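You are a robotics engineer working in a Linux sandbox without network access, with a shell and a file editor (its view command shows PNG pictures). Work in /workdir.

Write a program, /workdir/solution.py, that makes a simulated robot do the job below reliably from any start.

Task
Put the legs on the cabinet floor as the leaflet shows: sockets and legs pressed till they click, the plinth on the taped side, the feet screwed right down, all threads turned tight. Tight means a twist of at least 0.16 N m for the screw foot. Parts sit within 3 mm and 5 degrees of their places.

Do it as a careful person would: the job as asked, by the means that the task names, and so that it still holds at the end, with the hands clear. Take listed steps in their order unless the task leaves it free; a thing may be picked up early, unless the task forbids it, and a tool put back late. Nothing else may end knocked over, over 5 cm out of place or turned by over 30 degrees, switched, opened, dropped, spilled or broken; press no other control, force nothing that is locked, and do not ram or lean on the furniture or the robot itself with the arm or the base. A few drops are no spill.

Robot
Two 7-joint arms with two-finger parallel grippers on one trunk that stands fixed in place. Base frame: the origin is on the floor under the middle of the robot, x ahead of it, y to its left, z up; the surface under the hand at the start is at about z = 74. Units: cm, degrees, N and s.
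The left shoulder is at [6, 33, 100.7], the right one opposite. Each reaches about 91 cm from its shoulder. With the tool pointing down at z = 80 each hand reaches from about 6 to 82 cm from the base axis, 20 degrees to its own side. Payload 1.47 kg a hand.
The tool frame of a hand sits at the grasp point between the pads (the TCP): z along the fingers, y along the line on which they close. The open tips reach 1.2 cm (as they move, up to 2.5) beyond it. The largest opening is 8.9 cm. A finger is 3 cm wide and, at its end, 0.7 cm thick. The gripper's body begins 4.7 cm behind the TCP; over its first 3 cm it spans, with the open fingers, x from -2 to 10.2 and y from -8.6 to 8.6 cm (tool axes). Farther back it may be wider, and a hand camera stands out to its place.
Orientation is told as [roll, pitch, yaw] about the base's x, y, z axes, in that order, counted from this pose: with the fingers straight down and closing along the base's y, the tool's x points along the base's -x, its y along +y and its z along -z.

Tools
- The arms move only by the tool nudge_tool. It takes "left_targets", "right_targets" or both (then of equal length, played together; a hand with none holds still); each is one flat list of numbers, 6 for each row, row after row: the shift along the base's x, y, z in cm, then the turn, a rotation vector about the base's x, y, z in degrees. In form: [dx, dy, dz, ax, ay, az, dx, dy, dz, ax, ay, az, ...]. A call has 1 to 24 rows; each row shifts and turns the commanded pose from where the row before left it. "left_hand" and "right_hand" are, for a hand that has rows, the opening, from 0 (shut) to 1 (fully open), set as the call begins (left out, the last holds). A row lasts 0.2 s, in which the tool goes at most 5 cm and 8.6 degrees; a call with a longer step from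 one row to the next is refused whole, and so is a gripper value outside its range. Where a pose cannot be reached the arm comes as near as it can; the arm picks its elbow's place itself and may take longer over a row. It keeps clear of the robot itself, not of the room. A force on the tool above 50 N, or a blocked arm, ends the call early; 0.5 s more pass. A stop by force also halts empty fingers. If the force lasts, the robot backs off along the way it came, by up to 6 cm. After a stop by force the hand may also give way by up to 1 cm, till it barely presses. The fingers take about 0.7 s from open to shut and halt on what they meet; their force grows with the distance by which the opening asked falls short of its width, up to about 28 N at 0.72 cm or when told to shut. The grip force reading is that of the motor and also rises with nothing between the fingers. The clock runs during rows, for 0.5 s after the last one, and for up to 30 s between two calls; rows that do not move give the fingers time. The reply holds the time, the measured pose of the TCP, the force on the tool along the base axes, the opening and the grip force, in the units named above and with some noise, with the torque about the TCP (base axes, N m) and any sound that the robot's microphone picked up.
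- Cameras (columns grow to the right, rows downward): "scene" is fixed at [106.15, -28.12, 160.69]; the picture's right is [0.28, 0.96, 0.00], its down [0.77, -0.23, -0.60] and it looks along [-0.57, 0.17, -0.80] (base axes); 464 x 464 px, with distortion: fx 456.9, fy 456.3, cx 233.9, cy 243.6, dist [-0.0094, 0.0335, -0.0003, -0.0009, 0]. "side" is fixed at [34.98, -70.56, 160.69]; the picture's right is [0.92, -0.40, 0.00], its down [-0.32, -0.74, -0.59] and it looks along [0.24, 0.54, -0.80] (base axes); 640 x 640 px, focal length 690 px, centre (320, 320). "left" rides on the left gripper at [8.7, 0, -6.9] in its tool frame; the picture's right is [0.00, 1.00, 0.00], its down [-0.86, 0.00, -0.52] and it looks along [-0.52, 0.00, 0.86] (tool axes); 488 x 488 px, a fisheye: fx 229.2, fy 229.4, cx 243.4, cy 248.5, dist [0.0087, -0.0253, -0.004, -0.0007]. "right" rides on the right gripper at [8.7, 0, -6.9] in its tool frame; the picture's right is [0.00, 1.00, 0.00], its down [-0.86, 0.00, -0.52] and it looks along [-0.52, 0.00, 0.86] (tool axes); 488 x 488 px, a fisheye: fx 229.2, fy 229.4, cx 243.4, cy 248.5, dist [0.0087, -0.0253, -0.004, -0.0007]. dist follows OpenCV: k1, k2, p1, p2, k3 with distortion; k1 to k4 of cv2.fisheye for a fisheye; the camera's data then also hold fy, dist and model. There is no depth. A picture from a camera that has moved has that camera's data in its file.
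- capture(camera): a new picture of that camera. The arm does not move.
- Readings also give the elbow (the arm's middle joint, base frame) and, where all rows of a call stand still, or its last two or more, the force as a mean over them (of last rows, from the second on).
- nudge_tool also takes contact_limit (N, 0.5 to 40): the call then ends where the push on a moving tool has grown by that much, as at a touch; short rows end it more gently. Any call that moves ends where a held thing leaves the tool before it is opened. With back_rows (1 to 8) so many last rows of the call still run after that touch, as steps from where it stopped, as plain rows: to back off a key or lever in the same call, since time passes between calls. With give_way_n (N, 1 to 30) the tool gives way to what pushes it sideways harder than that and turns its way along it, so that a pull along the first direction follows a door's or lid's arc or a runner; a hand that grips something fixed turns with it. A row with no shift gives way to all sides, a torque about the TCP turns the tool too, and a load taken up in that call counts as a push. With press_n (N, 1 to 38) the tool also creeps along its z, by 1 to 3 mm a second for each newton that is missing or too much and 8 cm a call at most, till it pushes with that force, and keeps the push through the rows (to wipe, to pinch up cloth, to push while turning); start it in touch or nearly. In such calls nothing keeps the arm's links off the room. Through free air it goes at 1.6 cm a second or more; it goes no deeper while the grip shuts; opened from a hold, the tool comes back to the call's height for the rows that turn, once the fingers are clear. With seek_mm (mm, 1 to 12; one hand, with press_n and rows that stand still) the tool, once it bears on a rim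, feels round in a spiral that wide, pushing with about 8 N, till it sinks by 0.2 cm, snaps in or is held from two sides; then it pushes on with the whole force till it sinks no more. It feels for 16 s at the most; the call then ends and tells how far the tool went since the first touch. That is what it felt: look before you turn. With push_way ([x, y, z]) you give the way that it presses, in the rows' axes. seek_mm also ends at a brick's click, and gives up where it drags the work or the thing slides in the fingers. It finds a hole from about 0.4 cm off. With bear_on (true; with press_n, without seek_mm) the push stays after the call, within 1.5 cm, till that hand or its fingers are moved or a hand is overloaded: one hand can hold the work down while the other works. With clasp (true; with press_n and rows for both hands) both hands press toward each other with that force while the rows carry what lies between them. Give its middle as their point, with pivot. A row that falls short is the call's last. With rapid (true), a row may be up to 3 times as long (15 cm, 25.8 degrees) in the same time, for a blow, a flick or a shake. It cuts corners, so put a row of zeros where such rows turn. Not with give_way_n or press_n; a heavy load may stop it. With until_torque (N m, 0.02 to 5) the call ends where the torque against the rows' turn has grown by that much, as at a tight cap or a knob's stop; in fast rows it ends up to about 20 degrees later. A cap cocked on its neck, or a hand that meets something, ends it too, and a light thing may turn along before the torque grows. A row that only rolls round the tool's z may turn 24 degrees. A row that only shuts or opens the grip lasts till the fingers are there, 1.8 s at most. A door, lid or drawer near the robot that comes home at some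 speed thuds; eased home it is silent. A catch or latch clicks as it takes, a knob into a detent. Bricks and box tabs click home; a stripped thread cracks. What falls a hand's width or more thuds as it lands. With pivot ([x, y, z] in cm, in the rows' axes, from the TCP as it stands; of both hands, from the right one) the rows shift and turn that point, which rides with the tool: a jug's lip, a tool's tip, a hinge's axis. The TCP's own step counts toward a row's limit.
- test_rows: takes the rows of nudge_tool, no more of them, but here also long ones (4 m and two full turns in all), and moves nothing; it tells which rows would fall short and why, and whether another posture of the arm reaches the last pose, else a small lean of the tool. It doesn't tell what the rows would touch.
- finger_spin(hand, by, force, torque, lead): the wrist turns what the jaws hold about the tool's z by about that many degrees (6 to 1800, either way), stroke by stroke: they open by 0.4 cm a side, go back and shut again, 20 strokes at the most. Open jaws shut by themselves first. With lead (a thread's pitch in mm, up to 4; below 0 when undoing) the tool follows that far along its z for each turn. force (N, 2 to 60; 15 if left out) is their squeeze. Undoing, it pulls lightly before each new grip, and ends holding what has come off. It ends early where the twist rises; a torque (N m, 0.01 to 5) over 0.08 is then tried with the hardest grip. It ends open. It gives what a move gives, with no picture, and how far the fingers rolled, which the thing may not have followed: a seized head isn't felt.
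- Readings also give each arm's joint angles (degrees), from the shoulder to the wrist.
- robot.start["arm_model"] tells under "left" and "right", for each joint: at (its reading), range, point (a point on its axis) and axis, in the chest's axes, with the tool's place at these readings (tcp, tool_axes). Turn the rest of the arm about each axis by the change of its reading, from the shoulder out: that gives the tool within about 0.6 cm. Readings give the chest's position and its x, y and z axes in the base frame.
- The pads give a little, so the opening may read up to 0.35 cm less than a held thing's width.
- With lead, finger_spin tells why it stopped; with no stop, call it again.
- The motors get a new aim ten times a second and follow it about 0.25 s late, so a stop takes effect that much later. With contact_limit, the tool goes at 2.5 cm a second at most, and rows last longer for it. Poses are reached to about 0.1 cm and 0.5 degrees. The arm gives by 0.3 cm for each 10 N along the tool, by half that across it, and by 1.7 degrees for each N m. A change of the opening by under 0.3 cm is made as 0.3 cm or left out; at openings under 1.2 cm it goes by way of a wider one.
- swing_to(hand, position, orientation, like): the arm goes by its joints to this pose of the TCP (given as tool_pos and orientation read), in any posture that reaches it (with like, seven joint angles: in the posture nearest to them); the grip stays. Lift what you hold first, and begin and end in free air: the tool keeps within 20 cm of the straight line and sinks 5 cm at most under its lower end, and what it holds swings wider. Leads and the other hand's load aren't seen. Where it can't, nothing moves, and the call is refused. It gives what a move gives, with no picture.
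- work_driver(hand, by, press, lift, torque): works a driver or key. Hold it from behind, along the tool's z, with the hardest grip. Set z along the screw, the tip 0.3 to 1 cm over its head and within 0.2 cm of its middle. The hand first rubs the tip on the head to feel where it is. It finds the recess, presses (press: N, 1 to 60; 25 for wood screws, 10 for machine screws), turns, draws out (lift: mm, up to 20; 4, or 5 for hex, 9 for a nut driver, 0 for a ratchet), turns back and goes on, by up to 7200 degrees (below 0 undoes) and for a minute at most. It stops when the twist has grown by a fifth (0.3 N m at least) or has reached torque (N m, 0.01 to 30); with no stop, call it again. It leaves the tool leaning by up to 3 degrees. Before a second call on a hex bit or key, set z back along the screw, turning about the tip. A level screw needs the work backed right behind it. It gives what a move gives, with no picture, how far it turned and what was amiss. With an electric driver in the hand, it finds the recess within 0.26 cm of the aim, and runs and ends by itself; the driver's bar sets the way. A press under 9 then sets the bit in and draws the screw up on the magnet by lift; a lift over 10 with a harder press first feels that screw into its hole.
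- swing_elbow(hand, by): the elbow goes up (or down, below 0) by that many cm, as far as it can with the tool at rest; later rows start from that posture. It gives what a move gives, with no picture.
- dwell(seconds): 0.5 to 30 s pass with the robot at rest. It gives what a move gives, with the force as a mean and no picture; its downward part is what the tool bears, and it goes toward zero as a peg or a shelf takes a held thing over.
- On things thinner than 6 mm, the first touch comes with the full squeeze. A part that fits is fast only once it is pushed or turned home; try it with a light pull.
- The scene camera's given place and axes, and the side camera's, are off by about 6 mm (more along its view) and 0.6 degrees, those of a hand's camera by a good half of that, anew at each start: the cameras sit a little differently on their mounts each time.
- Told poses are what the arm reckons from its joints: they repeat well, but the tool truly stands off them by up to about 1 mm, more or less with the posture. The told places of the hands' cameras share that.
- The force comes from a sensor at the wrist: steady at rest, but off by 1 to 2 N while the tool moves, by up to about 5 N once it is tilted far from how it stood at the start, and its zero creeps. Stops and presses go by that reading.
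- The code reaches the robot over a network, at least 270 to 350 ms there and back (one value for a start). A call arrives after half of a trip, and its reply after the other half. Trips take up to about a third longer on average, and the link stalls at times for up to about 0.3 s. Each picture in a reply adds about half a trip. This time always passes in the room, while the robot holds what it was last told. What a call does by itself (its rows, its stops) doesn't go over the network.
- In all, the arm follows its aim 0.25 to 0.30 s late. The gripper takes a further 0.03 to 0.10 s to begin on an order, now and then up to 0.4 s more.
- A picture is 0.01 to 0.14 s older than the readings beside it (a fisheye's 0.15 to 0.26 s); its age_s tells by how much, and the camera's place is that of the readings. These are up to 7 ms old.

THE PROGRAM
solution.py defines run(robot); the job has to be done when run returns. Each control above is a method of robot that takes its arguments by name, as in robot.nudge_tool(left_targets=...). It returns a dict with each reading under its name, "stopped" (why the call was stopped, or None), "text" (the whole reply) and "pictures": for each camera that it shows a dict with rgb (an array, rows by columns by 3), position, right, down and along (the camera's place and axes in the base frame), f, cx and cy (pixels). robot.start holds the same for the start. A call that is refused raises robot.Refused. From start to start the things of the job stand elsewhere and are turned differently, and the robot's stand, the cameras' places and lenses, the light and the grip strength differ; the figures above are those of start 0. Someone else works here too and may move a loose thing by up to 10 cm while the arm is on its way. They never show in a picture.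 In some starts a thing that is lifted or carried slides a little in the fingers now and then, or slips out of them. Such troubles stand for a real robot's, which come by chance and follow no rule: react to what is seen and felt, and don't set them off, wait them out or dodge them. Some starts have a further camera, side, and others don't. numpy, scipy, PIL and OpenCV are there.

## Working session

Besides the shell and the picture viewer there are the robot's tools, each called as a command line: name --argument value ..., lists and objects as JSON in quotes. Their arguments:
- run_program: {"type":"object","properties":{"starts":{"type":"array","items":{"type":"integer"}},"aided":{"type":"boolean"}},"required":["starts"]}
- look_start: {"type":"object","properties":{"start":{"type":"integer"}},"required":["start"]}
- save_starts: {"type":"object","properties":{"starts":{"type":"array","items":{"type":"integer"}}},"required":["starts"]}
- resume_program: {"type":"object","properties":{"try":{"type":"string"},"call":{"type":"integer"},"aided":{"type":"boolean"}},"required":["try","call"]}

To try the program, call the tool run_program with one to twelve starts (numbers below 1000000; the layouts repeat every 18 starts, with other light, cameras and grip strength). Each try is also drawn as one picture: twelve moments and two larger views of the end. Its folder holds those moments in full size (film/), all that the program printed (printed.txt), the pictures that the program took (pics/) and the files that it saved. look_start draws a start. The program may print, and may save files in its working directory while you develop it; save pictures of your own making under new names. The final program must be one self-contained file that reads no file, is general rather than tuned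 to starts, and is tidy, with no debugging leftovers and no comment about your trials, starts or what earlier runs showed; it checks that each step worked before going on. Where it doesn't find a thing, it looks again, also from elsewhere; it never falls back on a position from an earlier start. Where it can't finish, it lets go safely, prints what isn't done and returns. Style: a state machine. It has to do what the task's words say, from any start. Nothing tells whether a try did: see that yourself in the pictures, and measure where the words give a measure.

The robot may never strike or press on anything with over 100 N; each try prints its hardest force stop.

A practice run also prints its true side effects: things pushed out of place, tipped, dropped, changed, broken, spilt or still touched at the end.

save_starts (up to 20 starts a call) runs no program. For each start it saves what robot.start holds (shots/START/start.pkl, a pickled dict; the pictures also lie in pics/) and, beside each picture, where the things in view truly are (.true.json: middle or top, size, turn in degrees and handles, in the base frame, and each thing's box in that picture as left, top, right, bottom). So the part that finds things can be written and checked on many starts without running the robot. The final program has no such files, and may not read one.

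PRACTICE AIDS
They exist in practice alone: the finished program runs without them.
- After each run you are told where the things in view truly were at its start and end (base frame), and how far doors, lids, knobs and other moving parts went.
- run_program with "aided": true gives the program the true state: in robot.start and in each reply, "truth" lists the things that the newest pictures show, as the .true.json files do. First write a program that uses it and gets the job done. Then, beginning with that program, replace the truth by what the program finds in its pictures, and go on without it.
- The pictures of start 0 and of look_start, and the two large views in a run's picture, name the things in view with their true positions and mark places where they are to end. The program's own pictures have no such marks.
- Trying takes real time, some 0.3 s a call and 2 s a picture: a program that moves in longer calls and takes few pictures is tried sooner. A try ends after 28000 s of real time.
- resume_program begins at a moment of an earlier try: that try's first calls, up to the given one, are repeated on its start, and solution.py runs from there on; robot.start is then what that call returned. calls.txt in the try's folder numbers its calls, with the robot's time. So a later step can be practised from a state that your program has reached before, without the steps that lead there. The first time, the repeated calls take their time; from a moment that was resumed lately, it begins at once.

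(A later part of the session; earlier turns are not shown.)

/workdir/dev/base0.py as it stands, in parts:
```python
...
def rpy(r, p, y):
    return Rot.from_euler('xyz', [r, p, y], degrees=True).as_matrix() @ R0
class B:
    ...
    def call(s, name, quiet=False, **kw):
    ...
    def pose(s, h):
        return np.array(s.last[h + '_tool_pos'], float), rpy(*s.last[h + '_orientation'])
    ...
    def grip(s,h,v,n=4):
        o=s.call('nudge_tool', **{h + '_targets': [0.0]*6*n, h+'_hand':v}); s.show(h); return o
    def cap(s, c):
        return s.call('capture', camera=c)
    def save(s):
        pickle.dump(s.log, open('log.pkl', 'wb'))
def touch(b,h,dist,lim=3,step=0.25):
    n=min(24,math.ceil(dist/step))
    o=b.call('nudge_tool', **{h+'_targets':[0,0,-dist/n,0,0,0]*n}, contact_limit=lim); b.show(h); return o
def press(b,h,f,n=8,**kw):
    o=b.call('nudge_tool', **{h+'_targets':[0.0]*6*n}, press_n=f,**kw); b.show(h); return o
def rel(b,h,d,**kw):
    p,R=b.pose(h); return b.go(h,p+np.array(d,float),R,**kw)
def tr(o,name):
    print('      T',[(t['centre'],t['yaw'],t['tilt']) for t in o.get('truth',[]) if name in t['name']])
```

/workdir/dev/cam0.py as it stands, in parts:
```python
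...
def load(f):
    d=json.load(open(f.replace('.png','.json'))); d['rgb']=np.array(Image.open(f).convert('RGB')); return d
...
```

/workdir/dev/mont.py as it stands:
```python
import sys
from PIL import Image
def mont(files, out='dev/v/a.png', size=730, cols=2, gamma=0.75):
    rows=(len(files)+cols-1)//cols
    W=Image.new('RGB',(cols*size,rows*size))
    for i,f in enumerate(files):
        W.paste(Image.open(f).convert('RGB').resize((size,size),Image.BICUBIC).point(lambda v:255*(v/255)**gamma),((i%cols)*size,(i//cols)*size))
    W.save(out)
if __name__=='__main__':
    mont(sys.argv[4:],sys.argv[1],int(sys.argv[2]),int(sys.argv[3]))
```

```bash
cd /workdir; cat > dev/lg.py <<'EOF'
import sys,pickle
L=pickle.load(open(sys.argv[1]+'/log.pkl','rb'))
a=int(sys.argv[2]) if len(sys.argv)>2 else 0; z=int(sys.argv[3]) if len(sys.argv)>3 else 10**6
for i,(n,kw,o) in enumerate(L,1):
    if not a<=i<=z: continue
    if 'clock' not in o: continue
    h='right' if ('right_targets' in kw or kw.get('hand')=='right') else 'left'
    ex=[l[:150] for l in o['text'].split('\n') if not l.startswith(('left_','right_','chest','clock','left joints','right joints','stopped in row'))]
    print(i,o['clock'],h[0],n[:6] if n!='nudge_tool' else '',' '.join(f'{k[:7]}={v}' for k,v in kw.items() if not k.endswith('targets') and k!='hand'),*o[h+'_tool_pos'],'|',*o[h+'_orientation'],'F',*o[h+'_force'],'w',o[h+'_width'],'STOP' if o['stopped'] else '',*ex)
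EOF
python3 dev/lg.py runs/004_start6 3 64; ls runs/004_start6/pics | grep png | tr '\n' ' '
```

```text
3 7.5 l  left_ha=1.0 55.02 -8.03 79.58 | 0.0 0.1 89.9 F 0.0 0.1 0.0 w 8.88 
4 8.8 l  left_ha=1.0 55.0 -8.03 79.64 | 0.0 0.2 89.9 F -0.1 0.0 0.1 w 8.88 
5 13.5 l  contact=2 55.06 -7.99 77.02 | 0.0 0.1 89.9 F -0.1 -0.1 0.3 w 8.88 STOP
6 15.2 l  left_ha=0.8 55.03 -8.01 79.5 | 0.0 0.2 89.9 F -0.1 0.3 0.0 w 7.08 
7 16.6 l  left_ha=0.8 55.03 -8.01 79.5 | 0.0 0.1 89.9 F 0.0 0.1 -0.2 w 7.08 
8 20.3 l  contact=2 55.06 -8.01 77.63 | 0.0 0.1 89.9 F 0.0 0.1 0.3 w 7.08 STOP
9 22.0 l  left_ha=0.6 54.95 -8.02 79.45 | 0.0 0.1 90.4 F -0.3 0.2 0.1 w 5.28 
10 23.3 l  left_ha=0.6 54.94 -8.02 79.45 | 0.0 0.1 90.4 F -0.3 0.0 -0.1 w 5.28 
11 26.6 l  contact=2 54.97 -8.0 78.0 | 0.0 0.1 90.4 F 0.0 -0.1 0.4 w 5.28 STOP
12 28.3 l  left_ha=0.45 54.99 -7.98 79.52 | 0.1 -0.4 89.9 F -0.2 0.3 0.2 w 3.96 
13 29.6 l  left_ha=0.45 54.99 -7.97 79.5 | 0.1 -0.4 89.9 F -0.3 0.2 0.1 w 3.96 
14 32.6 l  contact=2 54.98 -7.96 78.2 | 0.1 -0.4 89.9 F -0.4 0.3 0.6 w 3.96 STOP
15 33.7 l  left_ha=0.33 54.99 -8.07 79.5 | 0.0 0.1 89.9 F -0.3 0.1 -0.1 w 2.96 
16 35.1 l  left_ha=0.33 54.99 -8.07 79.48 | 0.0 0.1 89.9 F -0.2 0.0 0.0 w 2.96 
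17 38.0 l  contact=2 54.99 -8.02 78.28 | 0.0 0.1 89.9 F -0.5 0.3 0.2 w 2.96 STOP
18 39.7 l  left_ha=0.17 54.98 -8.04 79.54 | 0.0 0.1 89.9 F -0.2 0.1 0.0 w 1.48 
19 41.0 l  left_ha=0.17 54.98 -8.04 79.54 | 0.0 0.1 89.9 F -0.1 0.2 0.1 w 1.48 
20 43.9 l  contact=2 55.01 -8.02 78.28 | 0.0 0.0 89.9 F 0.0 0.4 0.8 w 1.48 STOP
21 45.6 l  left_ha=0.0 54.97 -8.01 79.53 | 0.0 0.1 89.9 F 0.0 0.2 -0.2 w 0.0 
22 46.9 l  left_ha=0.0 54.97 -8.0 79.52 | 0.0 0.1 89.9 F 0.0 0.3 -0.1 w 0.0 
23 50.0 l  contact=2 54.98 -8.0 78.22 | 0.0 0.0 89.9 F -0.3 0.1 0.6 w 0.0 STOP
24 52.6 l  left_ha=0.7 55.0 -8.0 91.9 | -0.1 0.2 90.3 F -0.3 0.0 0.1 w 6.28 
25 55.5 l   50.07 -0.09 92.15 | 0.0 0.2 135.1 F 0.0 0.1 -0.3 w 6.28 
26 57.7 l   45.36 19.32 89.93 | 0.1 -0.3 179.9 F -0.4 0.1 0.3 w 6.28 
27 59.8 l   45.47 19.31 79.55 | -0.2 0.0 179.8 F -0.3 0.2 0.2 w 6.28 
28 60.9 l   45.34 19.3 79.46 | 0.3 0.1 -179.7 F -0.2 0.2 0.0 w 6.28 
30 63.8 l  left_ha=0 45.36 19.3 79.48 | 0.3 0.1 -179.7 F -0.3 0.0 -0.2 w 3.92 
32 66.0 l   45.35 19.3 81.47 | 0.3 0.1 -179.7 F -0.5 -0.1 -0.7 w 3.92 
33 67.6 l   45.44 19.33 92.11 | 0.0 -0.2 179.9 F -0.3 0.0 -0.1 w 3.92 
35 71.3 l   48.28 -3.6 99.87 | -0.2 0.2 179.8 F -0.1 0.2 -0.3 w 3.92 
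36 74.7 r   48.32 -21.94 91.96 | -0.1 0.0 -90.0 F 0.4 -0.1 -0.2 w 8.88 
37 77.3 r   48.3 -18.02 97.95 | -0.2 59.9 -90.1 F -1.0 0.9 1.6 w 8.88 
39 80.3 r   48.29 -30.12 98.11 | 0.1 0.1 -90.2 F 0.0 -0.2 -0.1 w 8.88 
40 82.3 l   48.35 -3.58 82.03 | 0.0 0.0 -179.8 F -0.4 0.4 -0.1 w 3.92 
41 83.4 l   48.25 -3.58 80.95 | -0.1 -0.1 -179.8 F 0.0 0.3 -0.3 w 3.92 
43 87.5 l  contact=3 48.28 -3.64 79.63 | 0.0 -0.1 -179.8 F 0.2 -0.3 -0.6 w 3.92 STOP
45 90.6 l  press_n=10 48.27 -3.66 79.4 | 0.1 -0.1 -179.8 F -3.9 2.2 9.7 w 3.92 
46 93.1 l  press_n=20 48.27 -3.68 78.89 | 0.1 0.0 -179.8 F -9.0 5.8 19.4 w 3.92  heard: snap
47 95.7 l  press_n=30 48.35 -3.66 78.63 | 0.0 0.0 -179.7 F -11.8 8.9 29.2 w 3.92 
48 98.2 l  press_n=38 48.36 -3.67 78.63 | 0.0 0.0 -179.7 F -14.7 11.8 36.6 w 3.92 
50 101.7 l  left_ha=0.7 48.37 -3.66 78.63 | 0.0 -0.1 -179.7 F -0.5 0.3 -0.1 w 6.2 
51 104.2 l   48.2 -3.57 89.75 | 0.0 -0.1 179.8 F -0.2 0.5 0.1 w 6.2 
53 106.5 l   45.36 8.52 91.99 | 0.2 0.1 179.9 F -0.4 -0.1 -0.1 w 6.2 
54 108.5 l   45.37 8.55 82.51 | 0.0 0.0 179.9 F -0.2 0.4 0.1 w 6.2 
55 109.6 l   45.41 8.44 82.49 | 0.1 0.1 179.9 F -0.2 0.2 0.1 w 6.2 
56 111.9 l  left_ha=0 45.41 8.46 82.48 | 0.1 0.1 -179.8 F -0.5 0.4 0.2 w 2.84 
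58 114.2 l   45.46 8.51 84.46 | 0.1 0.1 -179.8 F -0.2 0.4 -0.4 w 2.84 
59 115.5 l   45.39 8.47 92.01 | -0.1 -0.1 -179.8 F -0.1 0.2 -0.5 w 2.84 
60 118.0 l   48.3 -3.53 92.06 | 0.0 -0.1 179.8 F -0.4 0.3 -0.4 w 2.84 
61 119.5 l   48.36 -3.65 86.58 | 0.0 -0.1 179.8 F -0.3 0.2 -0.4 w 2.84 
62 120.6 l   48.23 -3.63 86.46 | -0.1 0.4 -179.7 F -0.3 0.3 -0.2 w 2.84 
64 123.8 l  contact=3 48.24 -3.63 85.1 | 0.0 0.4 -179.7 F 0.1 -0.4 -0.7 w 2.84 STOP
000_left.png 000_right.png 000_scene.png 000_side.png 039_left.png 041_left.png 045_left.png 051_right.png 056_left.png 058_left.png 065_left.png 069_left.png 075_left.png 083_left.png 085_left.png 094_left.png 
```

```bash
cd /workdir; python3 dev/mont.py dev/v/a.png 488 3 runs/004_start6/pics/{039_left,045_left,051_right,056_left,069_left,075_left,083_left,085_left,094_left}.png
```

```text
(no output)
```

View /workdir/dev/v/a.png

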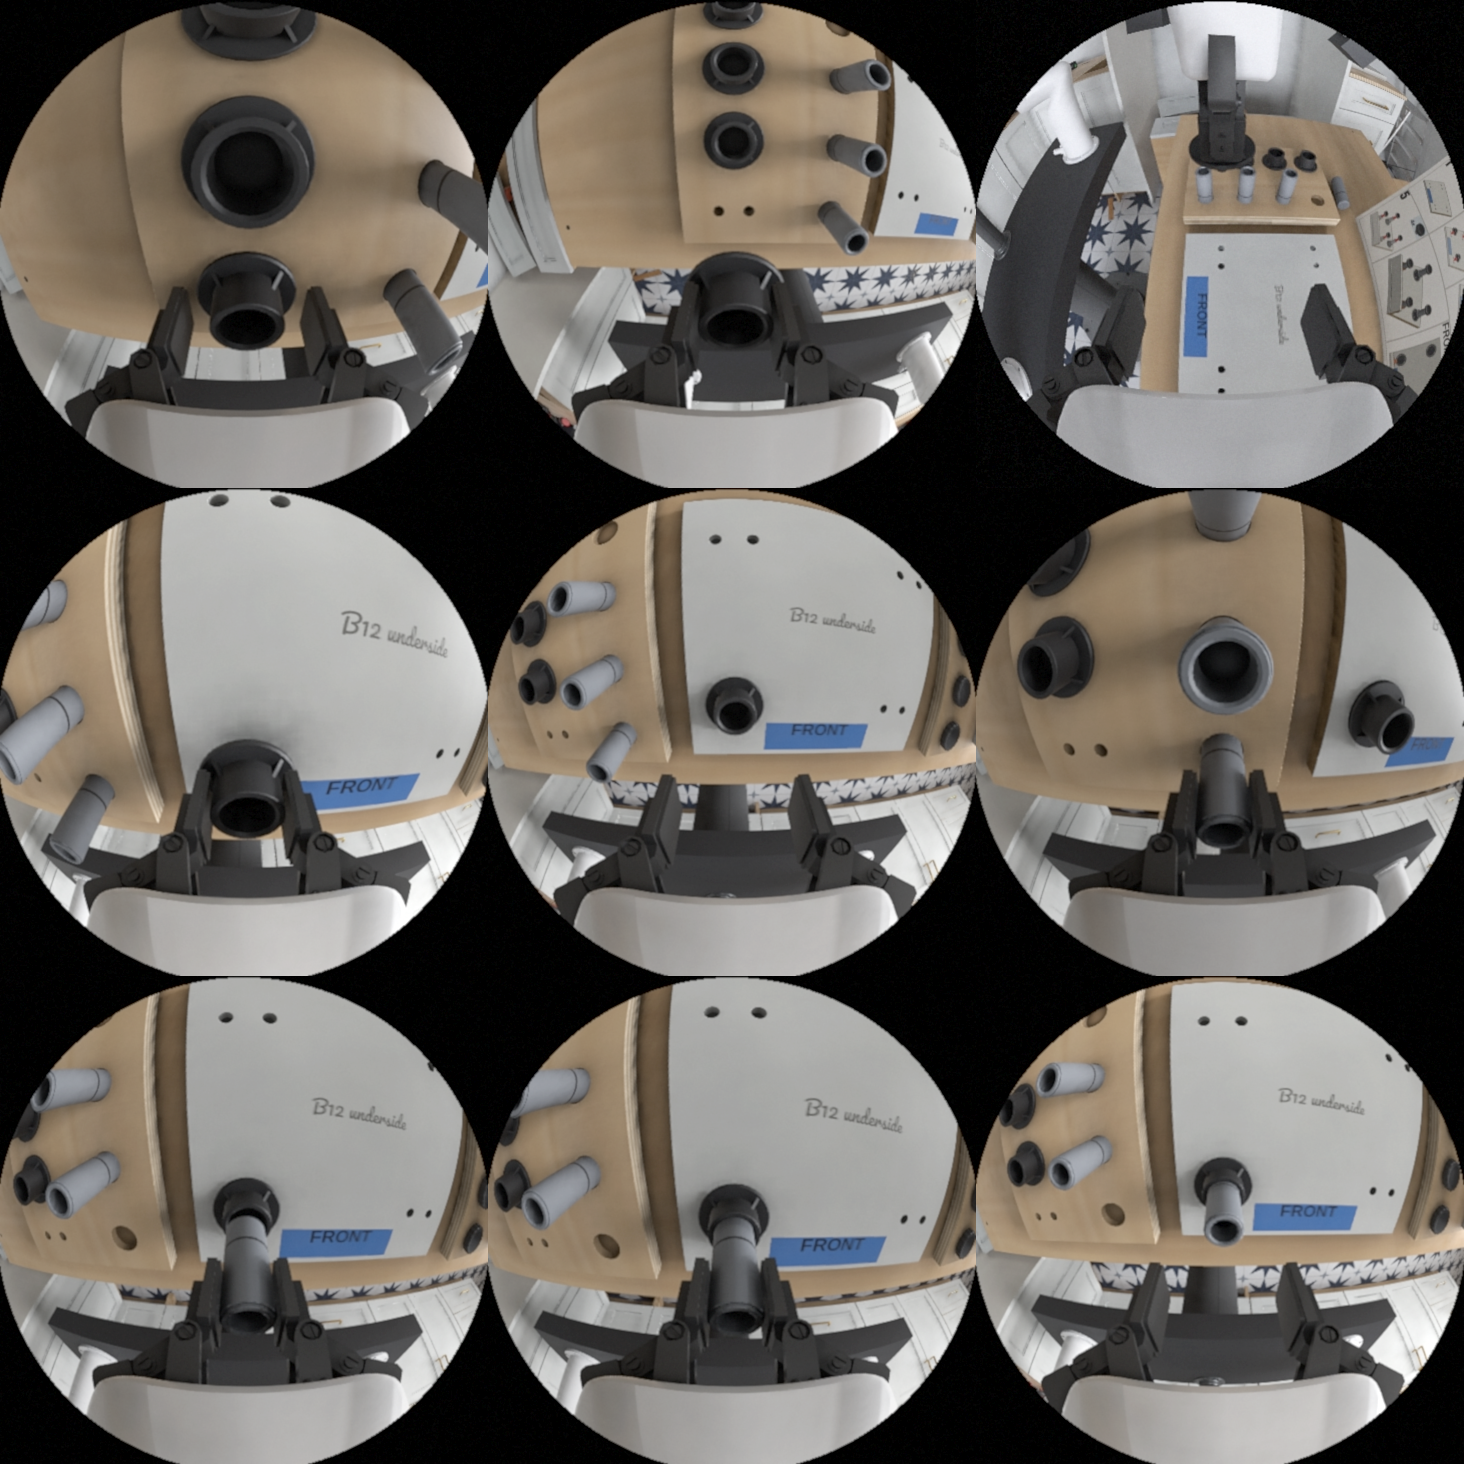

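```bash
cd /workdir; cat >> dev/base0.py <<'EOF'
class C:
    """tracked commanded pose"""
    def __init__(s,b,h): s.b=b; s.h=h; s.sync()
    def sync(s): s.p,s.R=s.b.pose(s.h)
    def go(s,p,R=None,step=4.0,ang=8.0,tail=0,**kw):
        if R is None: R=s.R
        d=np.array(p,float)-s.p; w=np.degrees(Rot.from_matrix(R@s.R.T).as_rotvec())
        n=max(1,math.ceil(max(np.linalg.norm(d)/step,np.linalg.norm(w)/ang)))
        rows=[list(map(float,np.r_[d,w]/n))]*n+[[0.0]*6]*tail
        while rows:
            o=s.b.call('nudge_tool',quiet=True,**{s.h+'_targets':sum(rows[:24],[])},**kw); rows=rows[24:]
        s.p=np.array(p,float); s.R=R
        pm,Rm=s.b.pose(s.h)
        print(s.b.n,'err',(pm-s.p).round(2),np.degrees(Rot.from_matrix(Rm@R.T).as_rotvec()).round(1),o['stopped'])
        return o
B.show=lambda s,h:None
_c=B.call
B.call=lambda s,name,quiet=True,**kw:_c(s,name,True,**kw)
EOF
cat > dev/e3.py <<'EOF'
def run(robot):
    b = B(robot); h='right'
    L=C(b,'left'); L.go([48,20,95],rpy(0,0,180))
    c=C(b,h); R=rpy(0,0,-135)
    c.go([45.4,-36.5,90],R)
    for k in range(3): c.go([45.4,-36.5,90],R)
    for d in ([0,0,1],[0,0,0],[0.05,0,0],[0.1,0,0],[0.2,0,0],[0,0,0]): c.go(np.array([45.4,-36.5,90])+d,R)
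    c.go([45.4,-36.5,90],R,tail=3)
    c.go([45.4,-36.5,79.0],R,step=2,right_hand=0.8); b.cap(h)
    b.grip(h,0,5); b.cap(h)
    c.go([45.4,-36.5,82.0],R,step=0.6)
    c.go([45.4,-36.5,92],R); c.go([48.3,-3.7,92],R); c.go([48.3,-3.7,88.8],R,step=1); b.cap(h)
    touch(b,h,3,3,0.125); b.cap(h)
    press(b,h,5,4)
    for k in range(3):
        o=b.call('finger_spin',hand=h,by=1800,lead=2.0,torque=0.25); print(o['text'][-600:]); tr(b.cap(h),'foot')
        if o['stopped']: break
    b.grip(h,0.9); rel(b,h,[0,0,5]); tr(b.cap(h),'foot')
    c.sync(); c.go([48.3,-3.7,92],R); c.go([48.3,-3.7,85.5],R,step=1.5); b.grip(h,0,5)
    c.go([44.3,-3.7,85.5],R,step=0.3); tr(b.cap(h),'panel')
    c.go([41.3,-3.7,85.5],R,step=0.3); tr(b.cap(h),'panel')
    b.grip(h,0.9); rel(b,h,[0,0,8]); tr(b.cap(h),'panel')
    b.save()
EOF
cat dev/base0.py dev/e3.py > solution.py
```

```text
(no output)
```

resume_program --try "004_start6" --call 71 --aided true

```text
start 6: the program ran to its end; ended at 363 s after 43 calls; force stops 0; side effects: none; picture: runs/005_start6/film.png
truly, at the start (base frame, cm): cabinet floor panel middle [55.8, -13.1, 74.9], turned -90.0 degrees; plinth board middle [57.4, -45.2, 79.8], turned 5.0 degrees; leg socket middle [45.4, 19.3, 77.2], turned -90.0 degrees; cabinet leg middle [45.4, 8.5, 79.3], turned -90.0 degrees; screw foot middle [45.4, -36.5, 76.3], turned -85.0 degrees; leg socket middle [52.8, 19.3, 77.2], turned -90.0 degrees; cabinet leg middle [52.8, 8.5, 79.3], turned -90.0 degrees; screw foot middle [52.8, -35.9, 76.3], turned -85.0 degrees; leg socket middle [60.2, 19.3, 77.2], turned -90.0 degrees; cabinet leg middle [60.2, 8.5, 79.3], turned -90.0 degrees; screw foot middle [60.2, -35.2, 76.3], turned -85.0 degrees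; leg socket middle [67.6, 19.3, 77.2], turned -90.0 degrees; cabinet leg middle [74.6, 12.2, 75.4], turned -6.0 degrees; screw foot middle [67.5, -34.5, 76.3], turned -85.0 degrees; leg board middle [56.5, 14.5, 75.2], turned -90.0 degrees; foot board middle [57.1, -41.7, 76.1], turned -85.0 degrees
truly, at the end (base frame, cm): cabinet floor panel middle [49.4, -12.9, 74.9], turned -88.0 degrees; plinth board middle [57.4, -45.2, 79.8], turned 5.0 degrees; leg socket middle [41.6, -3.7, 76.7], turned -88.0 degrees; cabinet leg middle [41.6, -3.7, 80.1], turned -88.0 degrees; screw foot middle [41.5, -3.7, 84.0], turned -80.0 degrees; leg socket middle [52.8, 19.3, 77.2], turned -90.0 degrees; cabinet leg middle [52.8, 8.5, 79.3], turned -90.0 degrees; screw foot middle [52.8, -35.9, 76.3], turned -85.0 degrees; leg socket middle [60.2, 19.3, 77.2], turned -90.0 degrees; cabinet leg middle [60.2, 8.5, 79.3], turned -90.0 degrees; screw foot middle [60.2, -35.2, 76.3], turned -85.0 degrees; leg socket middle [67.6, 19.3, 77.2], turned -90.0 degrees; cabinet leg middle [74.6, 12.2, 75.4], turned -6.0 degrees; screw foot middle [67.5, -34.5, 76.3], turned -85.0 degrees; leg board middle [56.5, 14.5, 75.2], turned -90.0 degrees
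41]
right_orientation: [0.2, 0.0, 36.2]
right_force: [0.0, -0.1, 0.0]
right_mean force: [0.31, -0.1, -0.26]
right_torque: [0.01, 0.0, 0.01]
right_width: 7.04
right_grasp_force: 0.1
right_joint angles: [48.9, 15.0, -15.1, 114.7, 5.3, 51.0, 174.8]
right_elbow: [15.2, -24.49, 127.71]
chest position: [0.0, 0.01, 100.69]
chest axes: [[1.0, 0.0, 0.0], [0.0, 1.0, 0.0], [0.0, 0.0, 1.0]]
fingers rolled: 1100.0
strokes: 7
      T [([48.2, -3.7, 84.5], -92.0, 0), ([52.8, -35.9, 76.3], -85.0, 0), ([60.2, -35.2, 76.3], -85.0, 0), ([67.5, -34.5, 76.3], -85.0, 0)]
 [0.0, -0.03, 0.0]
left_width: 6.2
left_grasp_force: 0.1
left_joint angles: [40.4, -4.8, -22.6, 124.9, -2.2, 59.6, 18.9]
left_elbow: [9.11, 33.0, 130.31]
right_tool_pos: [48.24, -3.76, 87.0]
right_orientation: [0.3, -0.2, 56.2]
right_force: [0.7, 0.1, 0.1]
right_mean force: [0.45, 0.22, 0.13]
right_torque: [-0.02, 0.11, 0.01]
right_width: 7.04
right_grasp_force: 0.0
right_joint angles: [39.1, 14.7, -4.8, 115.3, 2.0, 50.0, 156.9]
right_elbow: [16.01, -25.5, 127.7]
chest position: [0.0, 0.01, 100.69]
chest axes: [[1.0, 0.0, 0.0], [0.0, 1.0, 0.0], [0.0, 0.0, 1.0]]
fingers rolled: 880.0
strokes: 6
      T [([48.2, -3.7, 84.0], 109.0, 0), ([52.8, -35.9, 76.3], -85.0, 0), ([60.2, -35.2, 76.3], -85.0, 0), ([67.5, -34.5, 76.3], -85.0, 0)]
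joint angles: [40.4, -4.8, -22.6, 124.9, -2.2, 59.6, 18.9]
left_elbow: [9.11, 33.0, 130.31]
right_tool_pos: [48.28, -3.76, 86.97]
right_orientation: [0.2, 0.3, -136.6]
right_force: [0.4, 0.2, 0.2]
right_mean force: [0.6, 0.1, 0.17]
right_torque: [-0.04, 0.06, 0.01]
right_width: 7.0
right_grasp_force: 0.1
right_joint angles: [20.1, 15.2, 15.4, 115.3, -5.4, 49.8, -4.8]
right_elbow: [17.31, -27.41, 127.69]
chest position: [0.0, 0.01, 100.69]
chest axes: [[1.0, 0.0, 0.0], [0.0, 1.0, 0.0], [0.0, 0.0, 1.0]]
fingers rolled: 182.0
strokes: 4
stopped: the twist at the wrist rose to the torque asked for
      T [([48.4, -3.6, 83.9], -81.0, 0), ([52.8, -35.9, 76.3], -85.0, 0), ([60.2, -35.2, 76.3], -85.0, 0), ([67.5, -34.5, 76.3], -85.0, 0)]
      T [([48.4, -3.6, 83.9], -81.0, 0), ([52.8, -35.9, 76.3], -85.0, 0), ([60.2, -35.2, 76.3], -85.0, 0), ([67.5, -34.5, 76.3], -85.0, 0)]
34 err [-0.02 -0.03 -0.01] [-0.1  0.2  0.1] None
35 err [ 0.07  0.03 -0.07] [-0.   0.1 -0. ] None
37 err [ 0.08 -0.14 -0.04] [-0.1 -0.1  0.4] None
      T [([52.2, -13.1, 74.9], -89.0, 0)]
39 err [ 0.1  -0.04 -0.05] [-0.1 -0.1  0.5] None
      T [([49.4, -12.9, 74.9], -88.0, 0)]
      T [([49.4, -12.9, 74.9], -88.0, 0)]
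```

```bash
cd /workdir; head -22 runs/005_start6/printed.txt | cut -c1-200; python3 dev/lg.py runs/005_start6 13 43; python3 -c "
import pickle
L=pickle.load(open('runs/005_start6/log.pkl','rb'))
for n,kw,o in L:
    if n=='finger_spin': print({k:v for k,v in o.items() if not k.startswith(('left','right','chest','text','truth'))})
"
```

```text
1 err [ 0.01 -0.02 -0.02] [0. 0. 0.] None
2 err [-0.04  0.01 -0.01] [-0.   0.1 -0. ] None
3 err [-0.01  0.02  0.03] [-0.   0.1  0.1] None
4 err [-0.01  0.02  0.03] [-0.   0.1  0.1] None
5 err [-0.01  0.02  0.03] [-0.   0.1  0.1] None
6 err [-0.03 -0.02  0.06] [-0.1  0.1  0.1] None
7 err [-0.02  0.02  0.03] [-0.1  0.2  0.1] None
8 err [ 0.04 -0.03  0.03] [-0.   0.1  0.1] None
9 err [-0.01 -0.03  0.03] [-0.   0.1  0.1] None
10 err [ 0.   -0.01  0.03] [-0.   0.1  0.1] None
11 err [-0.02 -0.04  0.01] [-0.   0.1  0.1] None
12 err [-0.02 -0.04  0.01] [-0.   0.1  0.1] None
13 err [ 0.02 -0.03  0.01] [-0.   0.3  0.1] None
17 err [-0.02 -0.02  0.06] [-0.   0.1  0.1] None
18 err [-0.06 -0.03  0.02] [-0.   0.1  0.1] None
19 err [ 0.02 -0.04  0.06] [-0.   0.1  0.1] None
20 err [-0.05 -0.11  0.07] [-0.   0.1  0.2] None
02, -0.01, 0.0]
left_width: 6.2
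left_grasp_force: 0.1
left_joint angles: [40.5, -4.8, -22.7, 124.9, -2.2, 59.6, 18.9]
left_elbow: [9.11, 33.0, 130.31]
13 158.6 r  right_h=0.8 45.42 -36.53 79.01 | -0.2 -0.2 -134.9 F 0.1 0.1 -0.2 w 7.08 
15 161.4 r  right_h=0 45.43 -36.51 79.06 | -0.1 -0.1 -134.9 F 0.5 0.1 0.2 w 4.76 
17 163.9 r   45.38 -36.52 82.06 | -0.1 -0.1 -134.9 F 0.1 0.0 -0.4 w 4.76 
18 165.4 r   45.34 -36.53 92.02 | -0.1 -0.1 -134.9 F 0.3 -0.1 -0.1 w 4.76 
19 168.2 r   48.32 -3.74 92.06 | -0.1 -0.1 -134.9 F 0.5 0.3 0.0 w 4.76 
20 169.9 r   48.25 -3.81 88.87 | -0.1 -0.1 -134.8 F 0.2 0.1 -0.4 w 4.76 
22 173.2 r  contact=3 48.27 -3.71 87.89 | -0.1 -0.1 -134.8 F 0.1 0.4 0.4 w 4.76 STOP
24 175.5 r  press_n=5 48.29 -3.7 87.89 | -0.2 -0.1 -134.8 F -1.9 -0.3 5.6 w 4.76 
25 242.2 r finger by=1800 lead=2.0 torque=0.25 48.27 -3.66 87.41 | 0.2 0.0 36.2 F 0.0 -0.1 0.0 w 7.04  fingers rolled: 1100.0 strokes: 7
27 306.3 r finger by=1800 lead=2.0 torque=0.25 48.24 -3.76 87.0 | 0.3 -0.2 56.2 F 0.7 0.1 0.1 w 7.04  fingers rolled: 880.0 strokes: 6
29 341.1 r finger by=1800 lead=2.0 torque=0.25 48.28 -3.76 86.97 | 0.2 0.3 -136.6 F 0.4 0.2 0.2 w 7.0 STOP fingers rolled: 182.0 strokes: 4 stopped: the twist at the wrist rose to the torque asked for
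31 343.6 r  right_h=0.9 48.28 -3.76 86.97 | 0.2 0.3 -136.6 F 0.7 -0.1 0.4 w 8.0 
32 344.9 r   48.28 -3.72 92.03 | 0.2 0.3 -136.6 F 0.4 0.1 -0.2 w 8.0 
34 346.6 r   48.28 -3.73 91.99 | -0.1 -0.2 -134.9 F 0.4 0.1 0.0 w 8.0 
35 348.5 r   48.37 -3.67 85.43 | -0.1 -0.1 -135.0 F 0.5 0.0 0.1 w 8.0 
36 350.8 r  right_h=0 48.35 -3.68 85.44 | -0.1 -0.1 -135.0 F 0.6 0.1 0.1 w 4.72 
37 354.6 r   44.38 -3.84 85.46 | 0.2 0.0 -134.6 F 4.1 0.6 0.3 w 4.72 
39 358.0 r   41.4 -3.74 85.45 | 0.2 0.0 -134.5 F 4.3 -0.4 0.2 w 4.72 
41 360.7 r  right_h=0.9 41.26 -3.75 85.4 | 0.2 0.0 -135.0 F 0.6 0.2 0.2 w 7.96 
42 362.0 r   41.21 -3.79 93.46 | 0.0 0.0 -135.2 F 0.8 0.1 0.2 w 7.96 
{'stopped': None, 'clock': 242.2, 'fingers rolled': 1100.0, 'strokes': 7}
{'stopped': None, 'clock': 306.3, 'fingers rolled': 880.0, 'strokes': 6}
{'stopped': 'the twist at the wrist rose to the torque asked for', 'clock': 341.1, 'fingers rolled': 182.0, 'strokes': 4}
```

View /workdir/runs/005_start6/film.png

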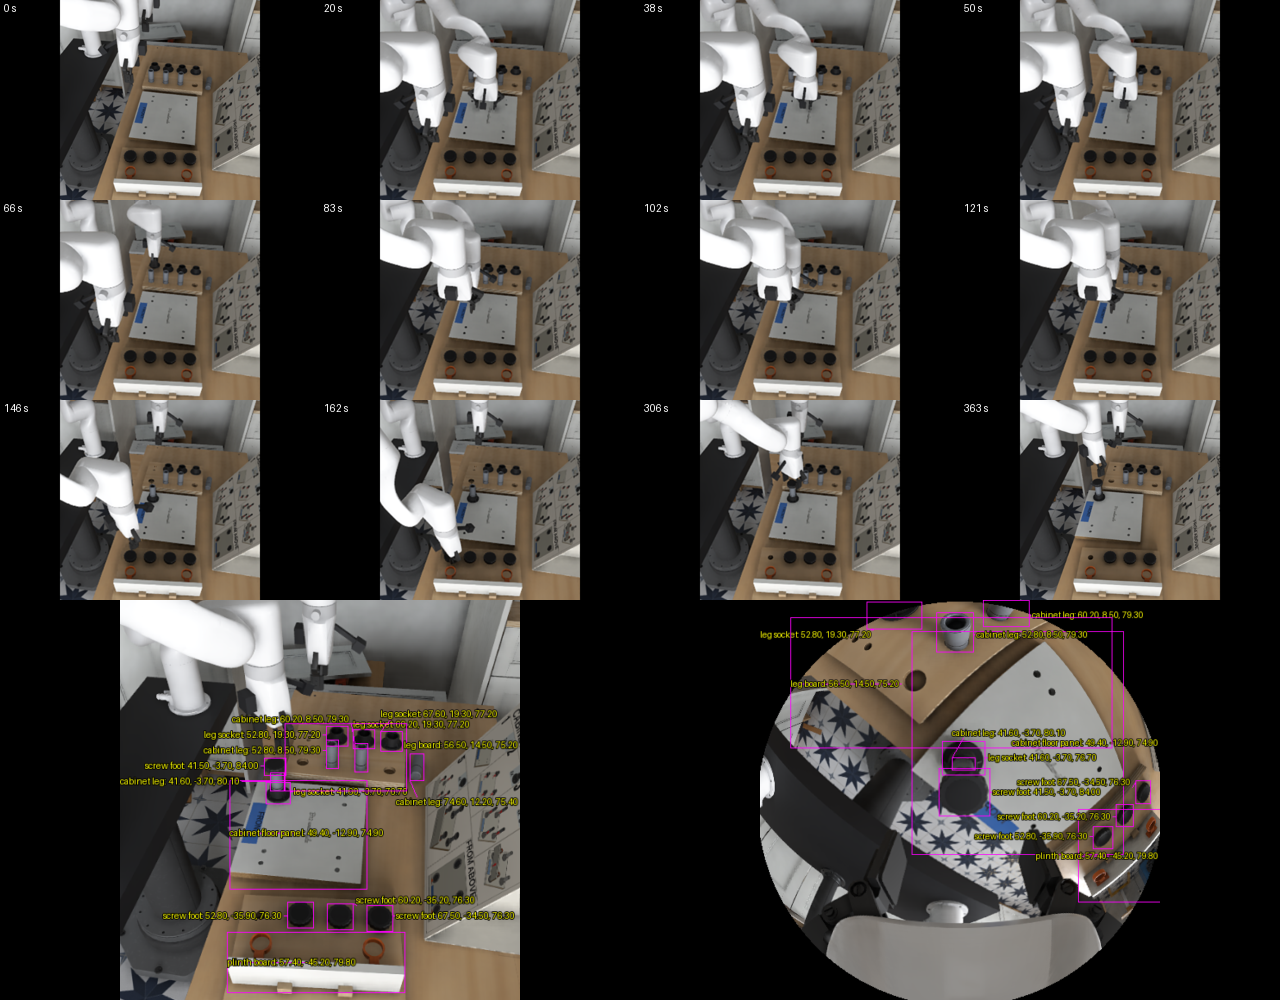

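```bash
cd /workdir
cat > dev/e4.py <<'EOF'
def lean(az,deg,yaw):
    return Rot.from_rotvec(np.radians(deg)*np.array([np.sin(np.radians(az)),-np.cos(np.radians(az)),0])).as_matrix()@rpy(0,0,yaw)
def run(robot):
    b = B(robot); h='left'
    r=C(b,'right'); r.go([45,-40,100],rpy(0,0,-90))
    c=C(b,h); c.go([52,10,95],rpy(0,0,90)); R=rpy(0,0,170)
    c.go([45.4,19.3,90],R,left_hand=0.65); c.go([45.4,19.3,79.5],R,step=2); b.grip(h,0,5)
    c.go([45.4,19.3,82],R,step=0.6); c.go([45.4,19.3,90],R); tr(b.cap(h),'socket')
    c.go([48.55,-3.5,90],R); c.go([48.55,-3.5,80.6],R,step=2); touch(b,h,2,2,0.125)
    press(b,h,25,3,seek_mm=5); tr(b.cap(h),'socket')
    for k in range(3): b.call('nudge_tool',left_targets=[0,0,0.03,0,0,0]*2)
    b.grip(h,0.65); b.call('nudge_tool',left_targets=[0,0,4.9,0,0,0]*3); c.sync()
    c.go([45.4,8.5,92],R); c.go([45.4,8.5,83],R,step=2); b.grip(h,0,5)
    c.go([45.4,8.5,85],R,step=0.6); c.go([45.4,8.5,92],R)
    c.go([48.55,-3.45,92],R); c.go([48.55,-3.45,86.8],R,step=2); touch(b,h,2,2,0.125)
    press(b,h,12,3,seek_mm=5); tr(b.cap(h),'leg')
    b.grip(h,0.65); b.call('nudge_tool',left_targets=[0,0,4.9,0,0,0]*2); c.sync()
    c.go([48.3,-3.65,87.5],R,left_hand=0.0,tail=2); touch(b,h,2,2,0.125); press(b,h,38,12); tr(b.cap(h),'leg')
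    b.call('nudge_tool',left_targets=[0,0,0.1,0,0,0]*2)
    b.call('nudge_tool',left_targets=[0,0,4.9,0,0,0]*2); c.sync()
    # lying leg, end to end
    R=lean(-6,25,174); t=R[:,2]; G=np.array([74.6,12.2,75.45])+[0.3,0,0.45]-t*0.6
    c.go([62,12,95],R,left_hand=1.0); c.go(G+[0,0,8],R); b.cap(h); c.go(G+[0,0,3],R); b.cap(h); c.go(G,R,step=0.5,contact_limit=4); b.cap(h)
    b.grip(h,0,5); c.go(G+[0,0,4],R,step=0.8); c.go([66,12,95],R); tr(b.cap(h),'leg')
    R=lean(-36,25,144); c.go([57,-13,95],R); c.go([57,-13,79],R,step=3); touch(b,h,2,2,0.125); b.cap(h); b.grip(h,1.0); c.sync()
    c.go([57,-13,90],R); tr(b.cap(h),'leg'); b.call('dwell',seconds=4); tr(b.cap(h),'leg')
    for az,deg,yaw in ((-36,45,144),(10,45,190),(54,45,234),(54,-45,234),(-36,-45,144),(-126,45,54)):
        c.go([57,-8,96],lean(az,deg,yaw)); b.cap('scene')
    c.go([45,25,95],rpy(0,0,120),left_hand=0.0); c.go([45,27.5,78],rpy(0,0,180),step=3)
    c.go([45,23.5,78],step=0.2,contact_limit=15); tr(b.cap(h),'board'); c.sync(); c.go([45,27,79]); c.go([40,30,98])
    h='right'; R=rpy(0,0,-175); n=np.array([-np.sin(np.radians(5)),np.cos(np.radians(5)),0]); G=np.array([57.4,-45.2,82.7])-2.8*n
    r.go(G+[0,0,12],R,right_hand=0.5); b.cap(h); r.go(G+[0,0,5],R); b.cap(h); r.go(G,R,step=1); b.grip(h,0,5); b.cap(h)
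    r.go(G+[0,0,3],R,step=0.6); r.go(G+[0,0,13],R); tr(b.cap(h),'plinth')
    r.go([50,-25,96],rpy(0,0,-270)); tr(b.cap(h),'plinth'); b.cap('side'); b.cap('scene')
    b.save()
EOF
cat dev/base0.py dev/e4.py | sed "s/^        print(s.b.n,'err'.*/        if np.abs(pm-s.p).max()>0.15: print(s.b.n,'err',(pm-s.p).round(2),np.degrees(Rot.from_matrix(Rm@R.T).as_rotvec()).round(1))/" > solution.py; sed -i "s/^    print('      T',.*/    print('T',[(t['centre'],t['yaw'],t['tilt']) for t in o.get('truth',[]) if name in t['name'] and (t['centre'][1]<5 or t['centre'][2]>81 or name=='board')])/" solution.py
```

```text
(no output)
```

run_program --starts '[6]' --aided true

```text
start 6: the program ran to its end; ended at 158 s after 88 calls; force stops 0; side effects: lg plinth is still touched; picture: runs/006_start6/film.png
truly, at the start (base frame, cm): cabinet floor panel middle [55.8, -13.1, 74.9], turned -90.0 degrees; plinth board middle [57.4, -45.2, 79.8], turned 5.0 degrees; leg socket middle [45.4, 19.3, 77.2], turned -90.0 degrees; cabinet leg middle [45.4, 8.5, 79.3], turned -90.0 degrees; screw foot middle [45.4, -36.5, 76.3], turned -85.0 degrees; leg socket middle [52.8, 19.3, 77.2], turned -90.0 degrees; cabinet leg middle [52.8, 8.5, 79.3], turned -90.0 degrees; screw foot middle [52.8, -35.9, 76.3], turned -85.0 degrees; leg socket middle [60.2, 19.3, 77.2], turned -90.0 degrees; cabinet leg middle [60.2, 8.5, 79.3], turned -90.0 degrees; screw foot middle [60.2, -35.2, 76.3], turned -85.0 degrees; leg socket middle [67.6, 19.3, 77.2], turned -90.0 degrees; cabinet leg middle [74.6, 12.2, 75.4], turned -6.0 degrees; screw foot middle [67.5, -34.5, 76.3], turned -85.0 degrees; leg board middle [56.5, 14.5, 75.2], turned -90.0 degrees; foot board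 middle [57.1, -41.7, 76.1], turned -85.0 degrees
truly, at the end (base frame, cm): cabinet floor panel middle [55.8, -13.1, 74.9], turned -90.0 degrees; plinth board middle [52.8, -25.0, 93.0], turned -90.0 degrees; leg socket middle [48.3, -3.6, 76.7], turned -90.0 degrees; cabinet leg middle [48.3, -3.6, 80.1], turned -88.0 degrees; screw foot middle [45.4, -36.5, 76.3], turned -85.0 degrees; leg socket middle [52.8, 18.8, 77.2], turned -89.0 degrees; cabinet leg middle [53.0, 8.0, 79.3], turned -89.0 degrees; screw foot middle [52.8, -35.9, 76.3], turned -85.0 degrees; leg socket middle [60.2, 18.9, 77.2], turned -89.0 degrees; cabinet leg middle [60.4, 8.1, 79.3], turned -89.0 degrees; screw foot middle [60.2, -35.2, 76.3], turned -85.0 degrees; leg socket middle [67.6, 19.1, 77.2], turned -89.0 degrees; cabinet leg middle [57.0, -13.0, 77.2], turned -36.0 degrees; screw foot middle [67.5, -34.5, 76.3], turned -85.0 degrees; foot board middle [57.1, -41.7, 76.1], turned -85.0 degrees; leg board middle [56.6, 14.0, 75.2], turned -89.0 degrees
T [([45.4, 19.4, 87.8], -90.0, 0)]
T [([48.3, -3.7, 76.6], -90.0, 0)]
T [([48.3, -3.6, 76.6], -90.0, 0), ([48.3, -3.6, 80.2], -90.0, 1)]
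T [([48.3, -3.6, 76.7], -90.0, 1), ([48.4, -3.7, 80.2], -89.0, 3)]
T [([48.3, -3.6, 76.7], -90.0, 1), ([48.3, -3.6, 80.1], -88.0, 1), ([66.0, 12.0, 93.9], -6.0, 90)]
T [([48.3, -3.6, 76.7], -90.0, 1), ([48.3, -3.6, 80.1], -88.0, 1), ([57.0, -13.0, 77.2], -36.0, 90), ([86.1, -15.2, 87.3], -91.0, 0)]
T [([48.3, -3.6, 76.7], -90.0, 1), ([48.3, -3.6, 80.1], -88.0, 1), ([57.0, -13.0, 77.2], -36.0, 90), ([86.1, -15.2, 87.3], -91.0, 0)]
57 err [-0.19 -0.08  0.01] [ 0.1 -0.  -0. ]
67 err [-0.32  0.22 -0.2 ] [ 79.   88.9 103.9]
69 err [-0.33  0.21 -0.27] [  4.7  14.1 157.3]
70 err [-0.33  0.24 -0.19] [-10.1  11.6 157.4]
71 err [-0.32  2.5  -0.17] [-10.   11.3 157.6]
T [([57.4, -45.2, 79.8], 5.0, 0), ([56.6, 14.0, 75.2], -89.0, 0), ([57.1, -41.7, 76.1], -85.0, 0)]
T [([57.4, -45.2, 92.8], 5.0, 0)]
T [([52.8, -25.0, 93.1], -90.0, 1)]
```

```bash
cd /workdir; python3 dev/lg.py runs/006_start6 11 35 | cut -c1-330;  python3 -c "
import pickle
L=pickle.load(open('runs/006_start6/log.pkl','rb'))
for i,(n,kw,o) in enumerate(L,1):
    if 39<=i<=72 and 'clock' in o: print(i,o['clock'],*o['left_tool_pos'],'q',*o['left_joint angles'],'w',o['left_width'],(o['stopped'] or '')[:60],[l[:200] for l in o['text'].split('\n') if not l.startswith(('left_','right_','chest','clock','left joints','right joints','stopped in row'))])
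print(L[80][2]['right_width'], [t for t in L[51][2]['truth']][-3:])
"; ls runs/006_start6/pics | grep png | tr '\n' ' '
```

```text
11 24.3 l  contact=2 48.62 -3.44 80.1 | 0.0 0.0 170.0 F -0.2 0.1 0.4 w 3.84 STOP
12 31.2 l  press_n=25 seek_mm=5 48.29 -3.67 78.96 | 0.2 -0.2 169.0 F -0.4 -0.2 1.2 w 3.84 STOP the left tool went since the first touch: [-0.36, -0.16, -1.14] heard: snap
14 33.1 l   48.29 -3.67 78.96 | 0.2 -0.1 169.0 F -0.5 -0.1 0.4 w 3.84 
15 34.6 l   48.29 -3.67 78.96 | 0.2 -0.1 169.0 F 0.2 -0.2 -2.5 w 3.84 
16 35.9 l   48.28 -3.67 78.96 | 0.2 -0.1 169.0 F 0.7 -0.9 -5.0 w 3.84 
17 38.3 l  left_ha=0.65 48.28 -3.66 78.95 | 0.2 -0.1 169.0 F -0.4 0.2 0.1 w 5.72 
18 39.8 l   48.34 -3.65 93.77 | 0.2 -0.1 168.9 F -0.2 -0.1 0.2 w 5.72 
19 41.5 l   45.33 8.53 92.01 | 0.3 -0.1 169.8 F -0.5 0.2 0.1 w 5.72 
20 43.4 l   45.36 8.49 83.01 | 0.2 -0.2 169.9 F 0.0 0.1 0.1 w 5.72 
21 45.8 l  left_ha=0 45.32 8.5 83.02 | 0.1 0.2 169.9 F -0.5 0.0 0.2 w 2.81 
22 47.5 l   45.34 8.52 85.11 | 0.1 0.3 169.9 F -0.1 -0.1 -0.3 w 2.81 
23 48.8 l   45.35 8.53 92.05 | 0.0 0.2 169.9 F -0.4 0.1 -0.6 w 2.81 
24 51.4 l   48.51 -3.44 92.05 | 0.1 0.2 169.9 F 0.2 0.2 -0.2 w 2.81 
25 53.7 l   48.57 -3.47 86.86 | 0.1 0.2 169.9 F 0.1 -0.1 -0.1 w 2.81 
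26 56.1 l  contact=2 48.55 -3.48 86.23 | 0.1 0.3 169.9 F -0.4 0.2 0.3 w 2.81 STOP
27 61.6 l  press_n=12 seek_mm=5 48.32 -3.59 83.95 | 0.2 -0.7 170.0 F -0.7 0.3 1.0 w 2.81 STOP the left tool went since the first touch: [-0.24, -0.08, -2.27]
29 64.0 l  left_ha=0.65 48.32 -3.59 83.95 | 0.2 -0.6 170.0 F -0.3 0.3 0.0 w 5.8 
30 65.5 l   48.31 -3.63 93.82 | 0.2 -0.5 170.0 F -0.2 0.1 0.3 w 5.8 
31 67.2 l  left_ha=0.0 48.26 -3.61 87.4 | -0.1 -0.3 170.0 F -0.3 0.3 -0.2 w 0.0 
32 70.1 l  contact=2 48.29 -3.65 86.56 | -0.1 -0.2 170.0 F -0.1 0.3 0.7 w 0.0 STOP
33 73.5 l  press_n=38 48.48 -3.91 86.49 | 0.5 -0.2 170.0 F -11.6 9.2 38.0 w 0.0 
35 75.3 l   48.41 -3.78 86.44 | 0.1 0.0 169.9 F -11.7 9.6 34.9 w 0.0  heard: snap
40 82.5 74.75 12.24 79.47 q 23.5 46.5 -7.3 88.1 -1.0 21.3 14.6 w 8.88  []
42 85.2 74.7 12.23 76.51 q 23.4 49.9 -7.2 87.6 -0.9 18.5 14.8 w 8.88  []
44 87.8 74.68 12.25 76.49 q 23.3 49.9 -7.2 87.7 -0.9 18.4 14.8 w 7.8  []
45 89.8 74.67 12.23 80.43 q 23.5 45.3 -7.3 88.4 -1.1 22.3 14.5 w 7.8  []
46 91.9 66.04 11.99 95.0 q 30.1 17.9 -10.4 106.2 -5.7 32.2 19.1 w 7.8  []
48 94.8 56.94 -13.11 95.03 q 42.1 26.7 0.6 93.2 -4.9 35.3 10.1 w 7.8  []
49 97.0 57.04 -12.99 79.02 q 43.0 41.3 -1.1 98.1 -7.2 15.7 13.0 w 7.8  []
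50 99.7 57.06 -12.99 78.28 q 43.0 42.3 -1.1 97.9 -7.2 15.1 13.0 w 7.8 stopped in row 9 (left hand): the force on the tool changed  []
52 102.1 57.06 -12.99 78.28 q 43.0 42.3 -1.1 97.9 -7.2 15.1 13.1 w 8.88  []
53 103.8 56.95 -13.03 89.95 q 41.9 30.2 0.7 96.4 -6.3 28.6 11.4 w 8.88  []
55 109.2 56.96 -13.03 89.95 q 41.9 30.2 0.7 96.3 -6.3 28.7 11.4 w 8.88  []
57 111.2 56.81 -8.08 96.01 q 43.8 16.2 -6.6 119.6 -12.9 -0.8 15.3 w 8.88  []
59 113.9 56.98 -7.95 96.07 q 94.1 34.4 -56.4 103.2 -18.1 32.0 73.0 w 8.88  []
61 116.6 56.92 -8.02 96.04 q 77.2 59.5 -52.9 54.4 -1.3 84.8 95.5 w 8.88  []
63 120.6 56.99 -8.01 95.97 q 35.4 47.1 -21.5 60.1 57.9 93.1 65.6 w 8.88  []
65 122.7 56.85 -7.99 96.01 q 26.3 67.6 -15.6 21.9 55.8 110.4 69.6 w 8.88  ['left hand out of reach, approached as far as the arm can: row 3 (row 3: the arm is stretched; short by 0.1 cm and 7.0 degrees)']
67 125.0 56.68 -7.78 95.8 q 23.7 69.1 -10.7 22.4 57.3 111.1 56.2 w 8.88  ['left hand out of reach, approached as far as the arm can: row 3 (row 3: the arm is stretched; short by 0.2 cm and 8.0 degrees)']
69 128.9 44.67 25.21 94.73 q 39.4 -11.8 -31.5 130.8 4.3 63.2 104.4 w 0.0  []
70 131.6 44.67 27.74 77.81 q 35.4 5.8 -27.8 149.5 32.0 21.7 136.5 w 0.0  []
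71 135.0 44.68 26.0 77.83 q 37.1 5.9 -26.7 149.3 31.0 21.1 140.2 w 0.0 stopped in row 13 (left hand): the force on the tool changed []
000_left.png 000_right.png 000_scene.png 000_side.png 011_left.png 018_left.png 038_left.png 046_left.png 052_left.png 054_left.png 057_left.png 062_left.png 067_left.png 071_left.png 074_left.png 076_scene.png 078_scene.png 080_scene.png 082_scene.png 084_scene.png 086_scene.png 091_left.png 095_right.png 098_right.png 101_right.png 105_right.png 107_right.png 108_side.png 109_scene.png Traceback (most recent call last):
  File "<string>", line 6, in <module>
    print(L[80][2]['right_width'], [t for t in L[51][2]['truth']][-3:])
          ~~~~~~~~^^^^^^^^^^^^^^^
KeyError: 'right_width'
```

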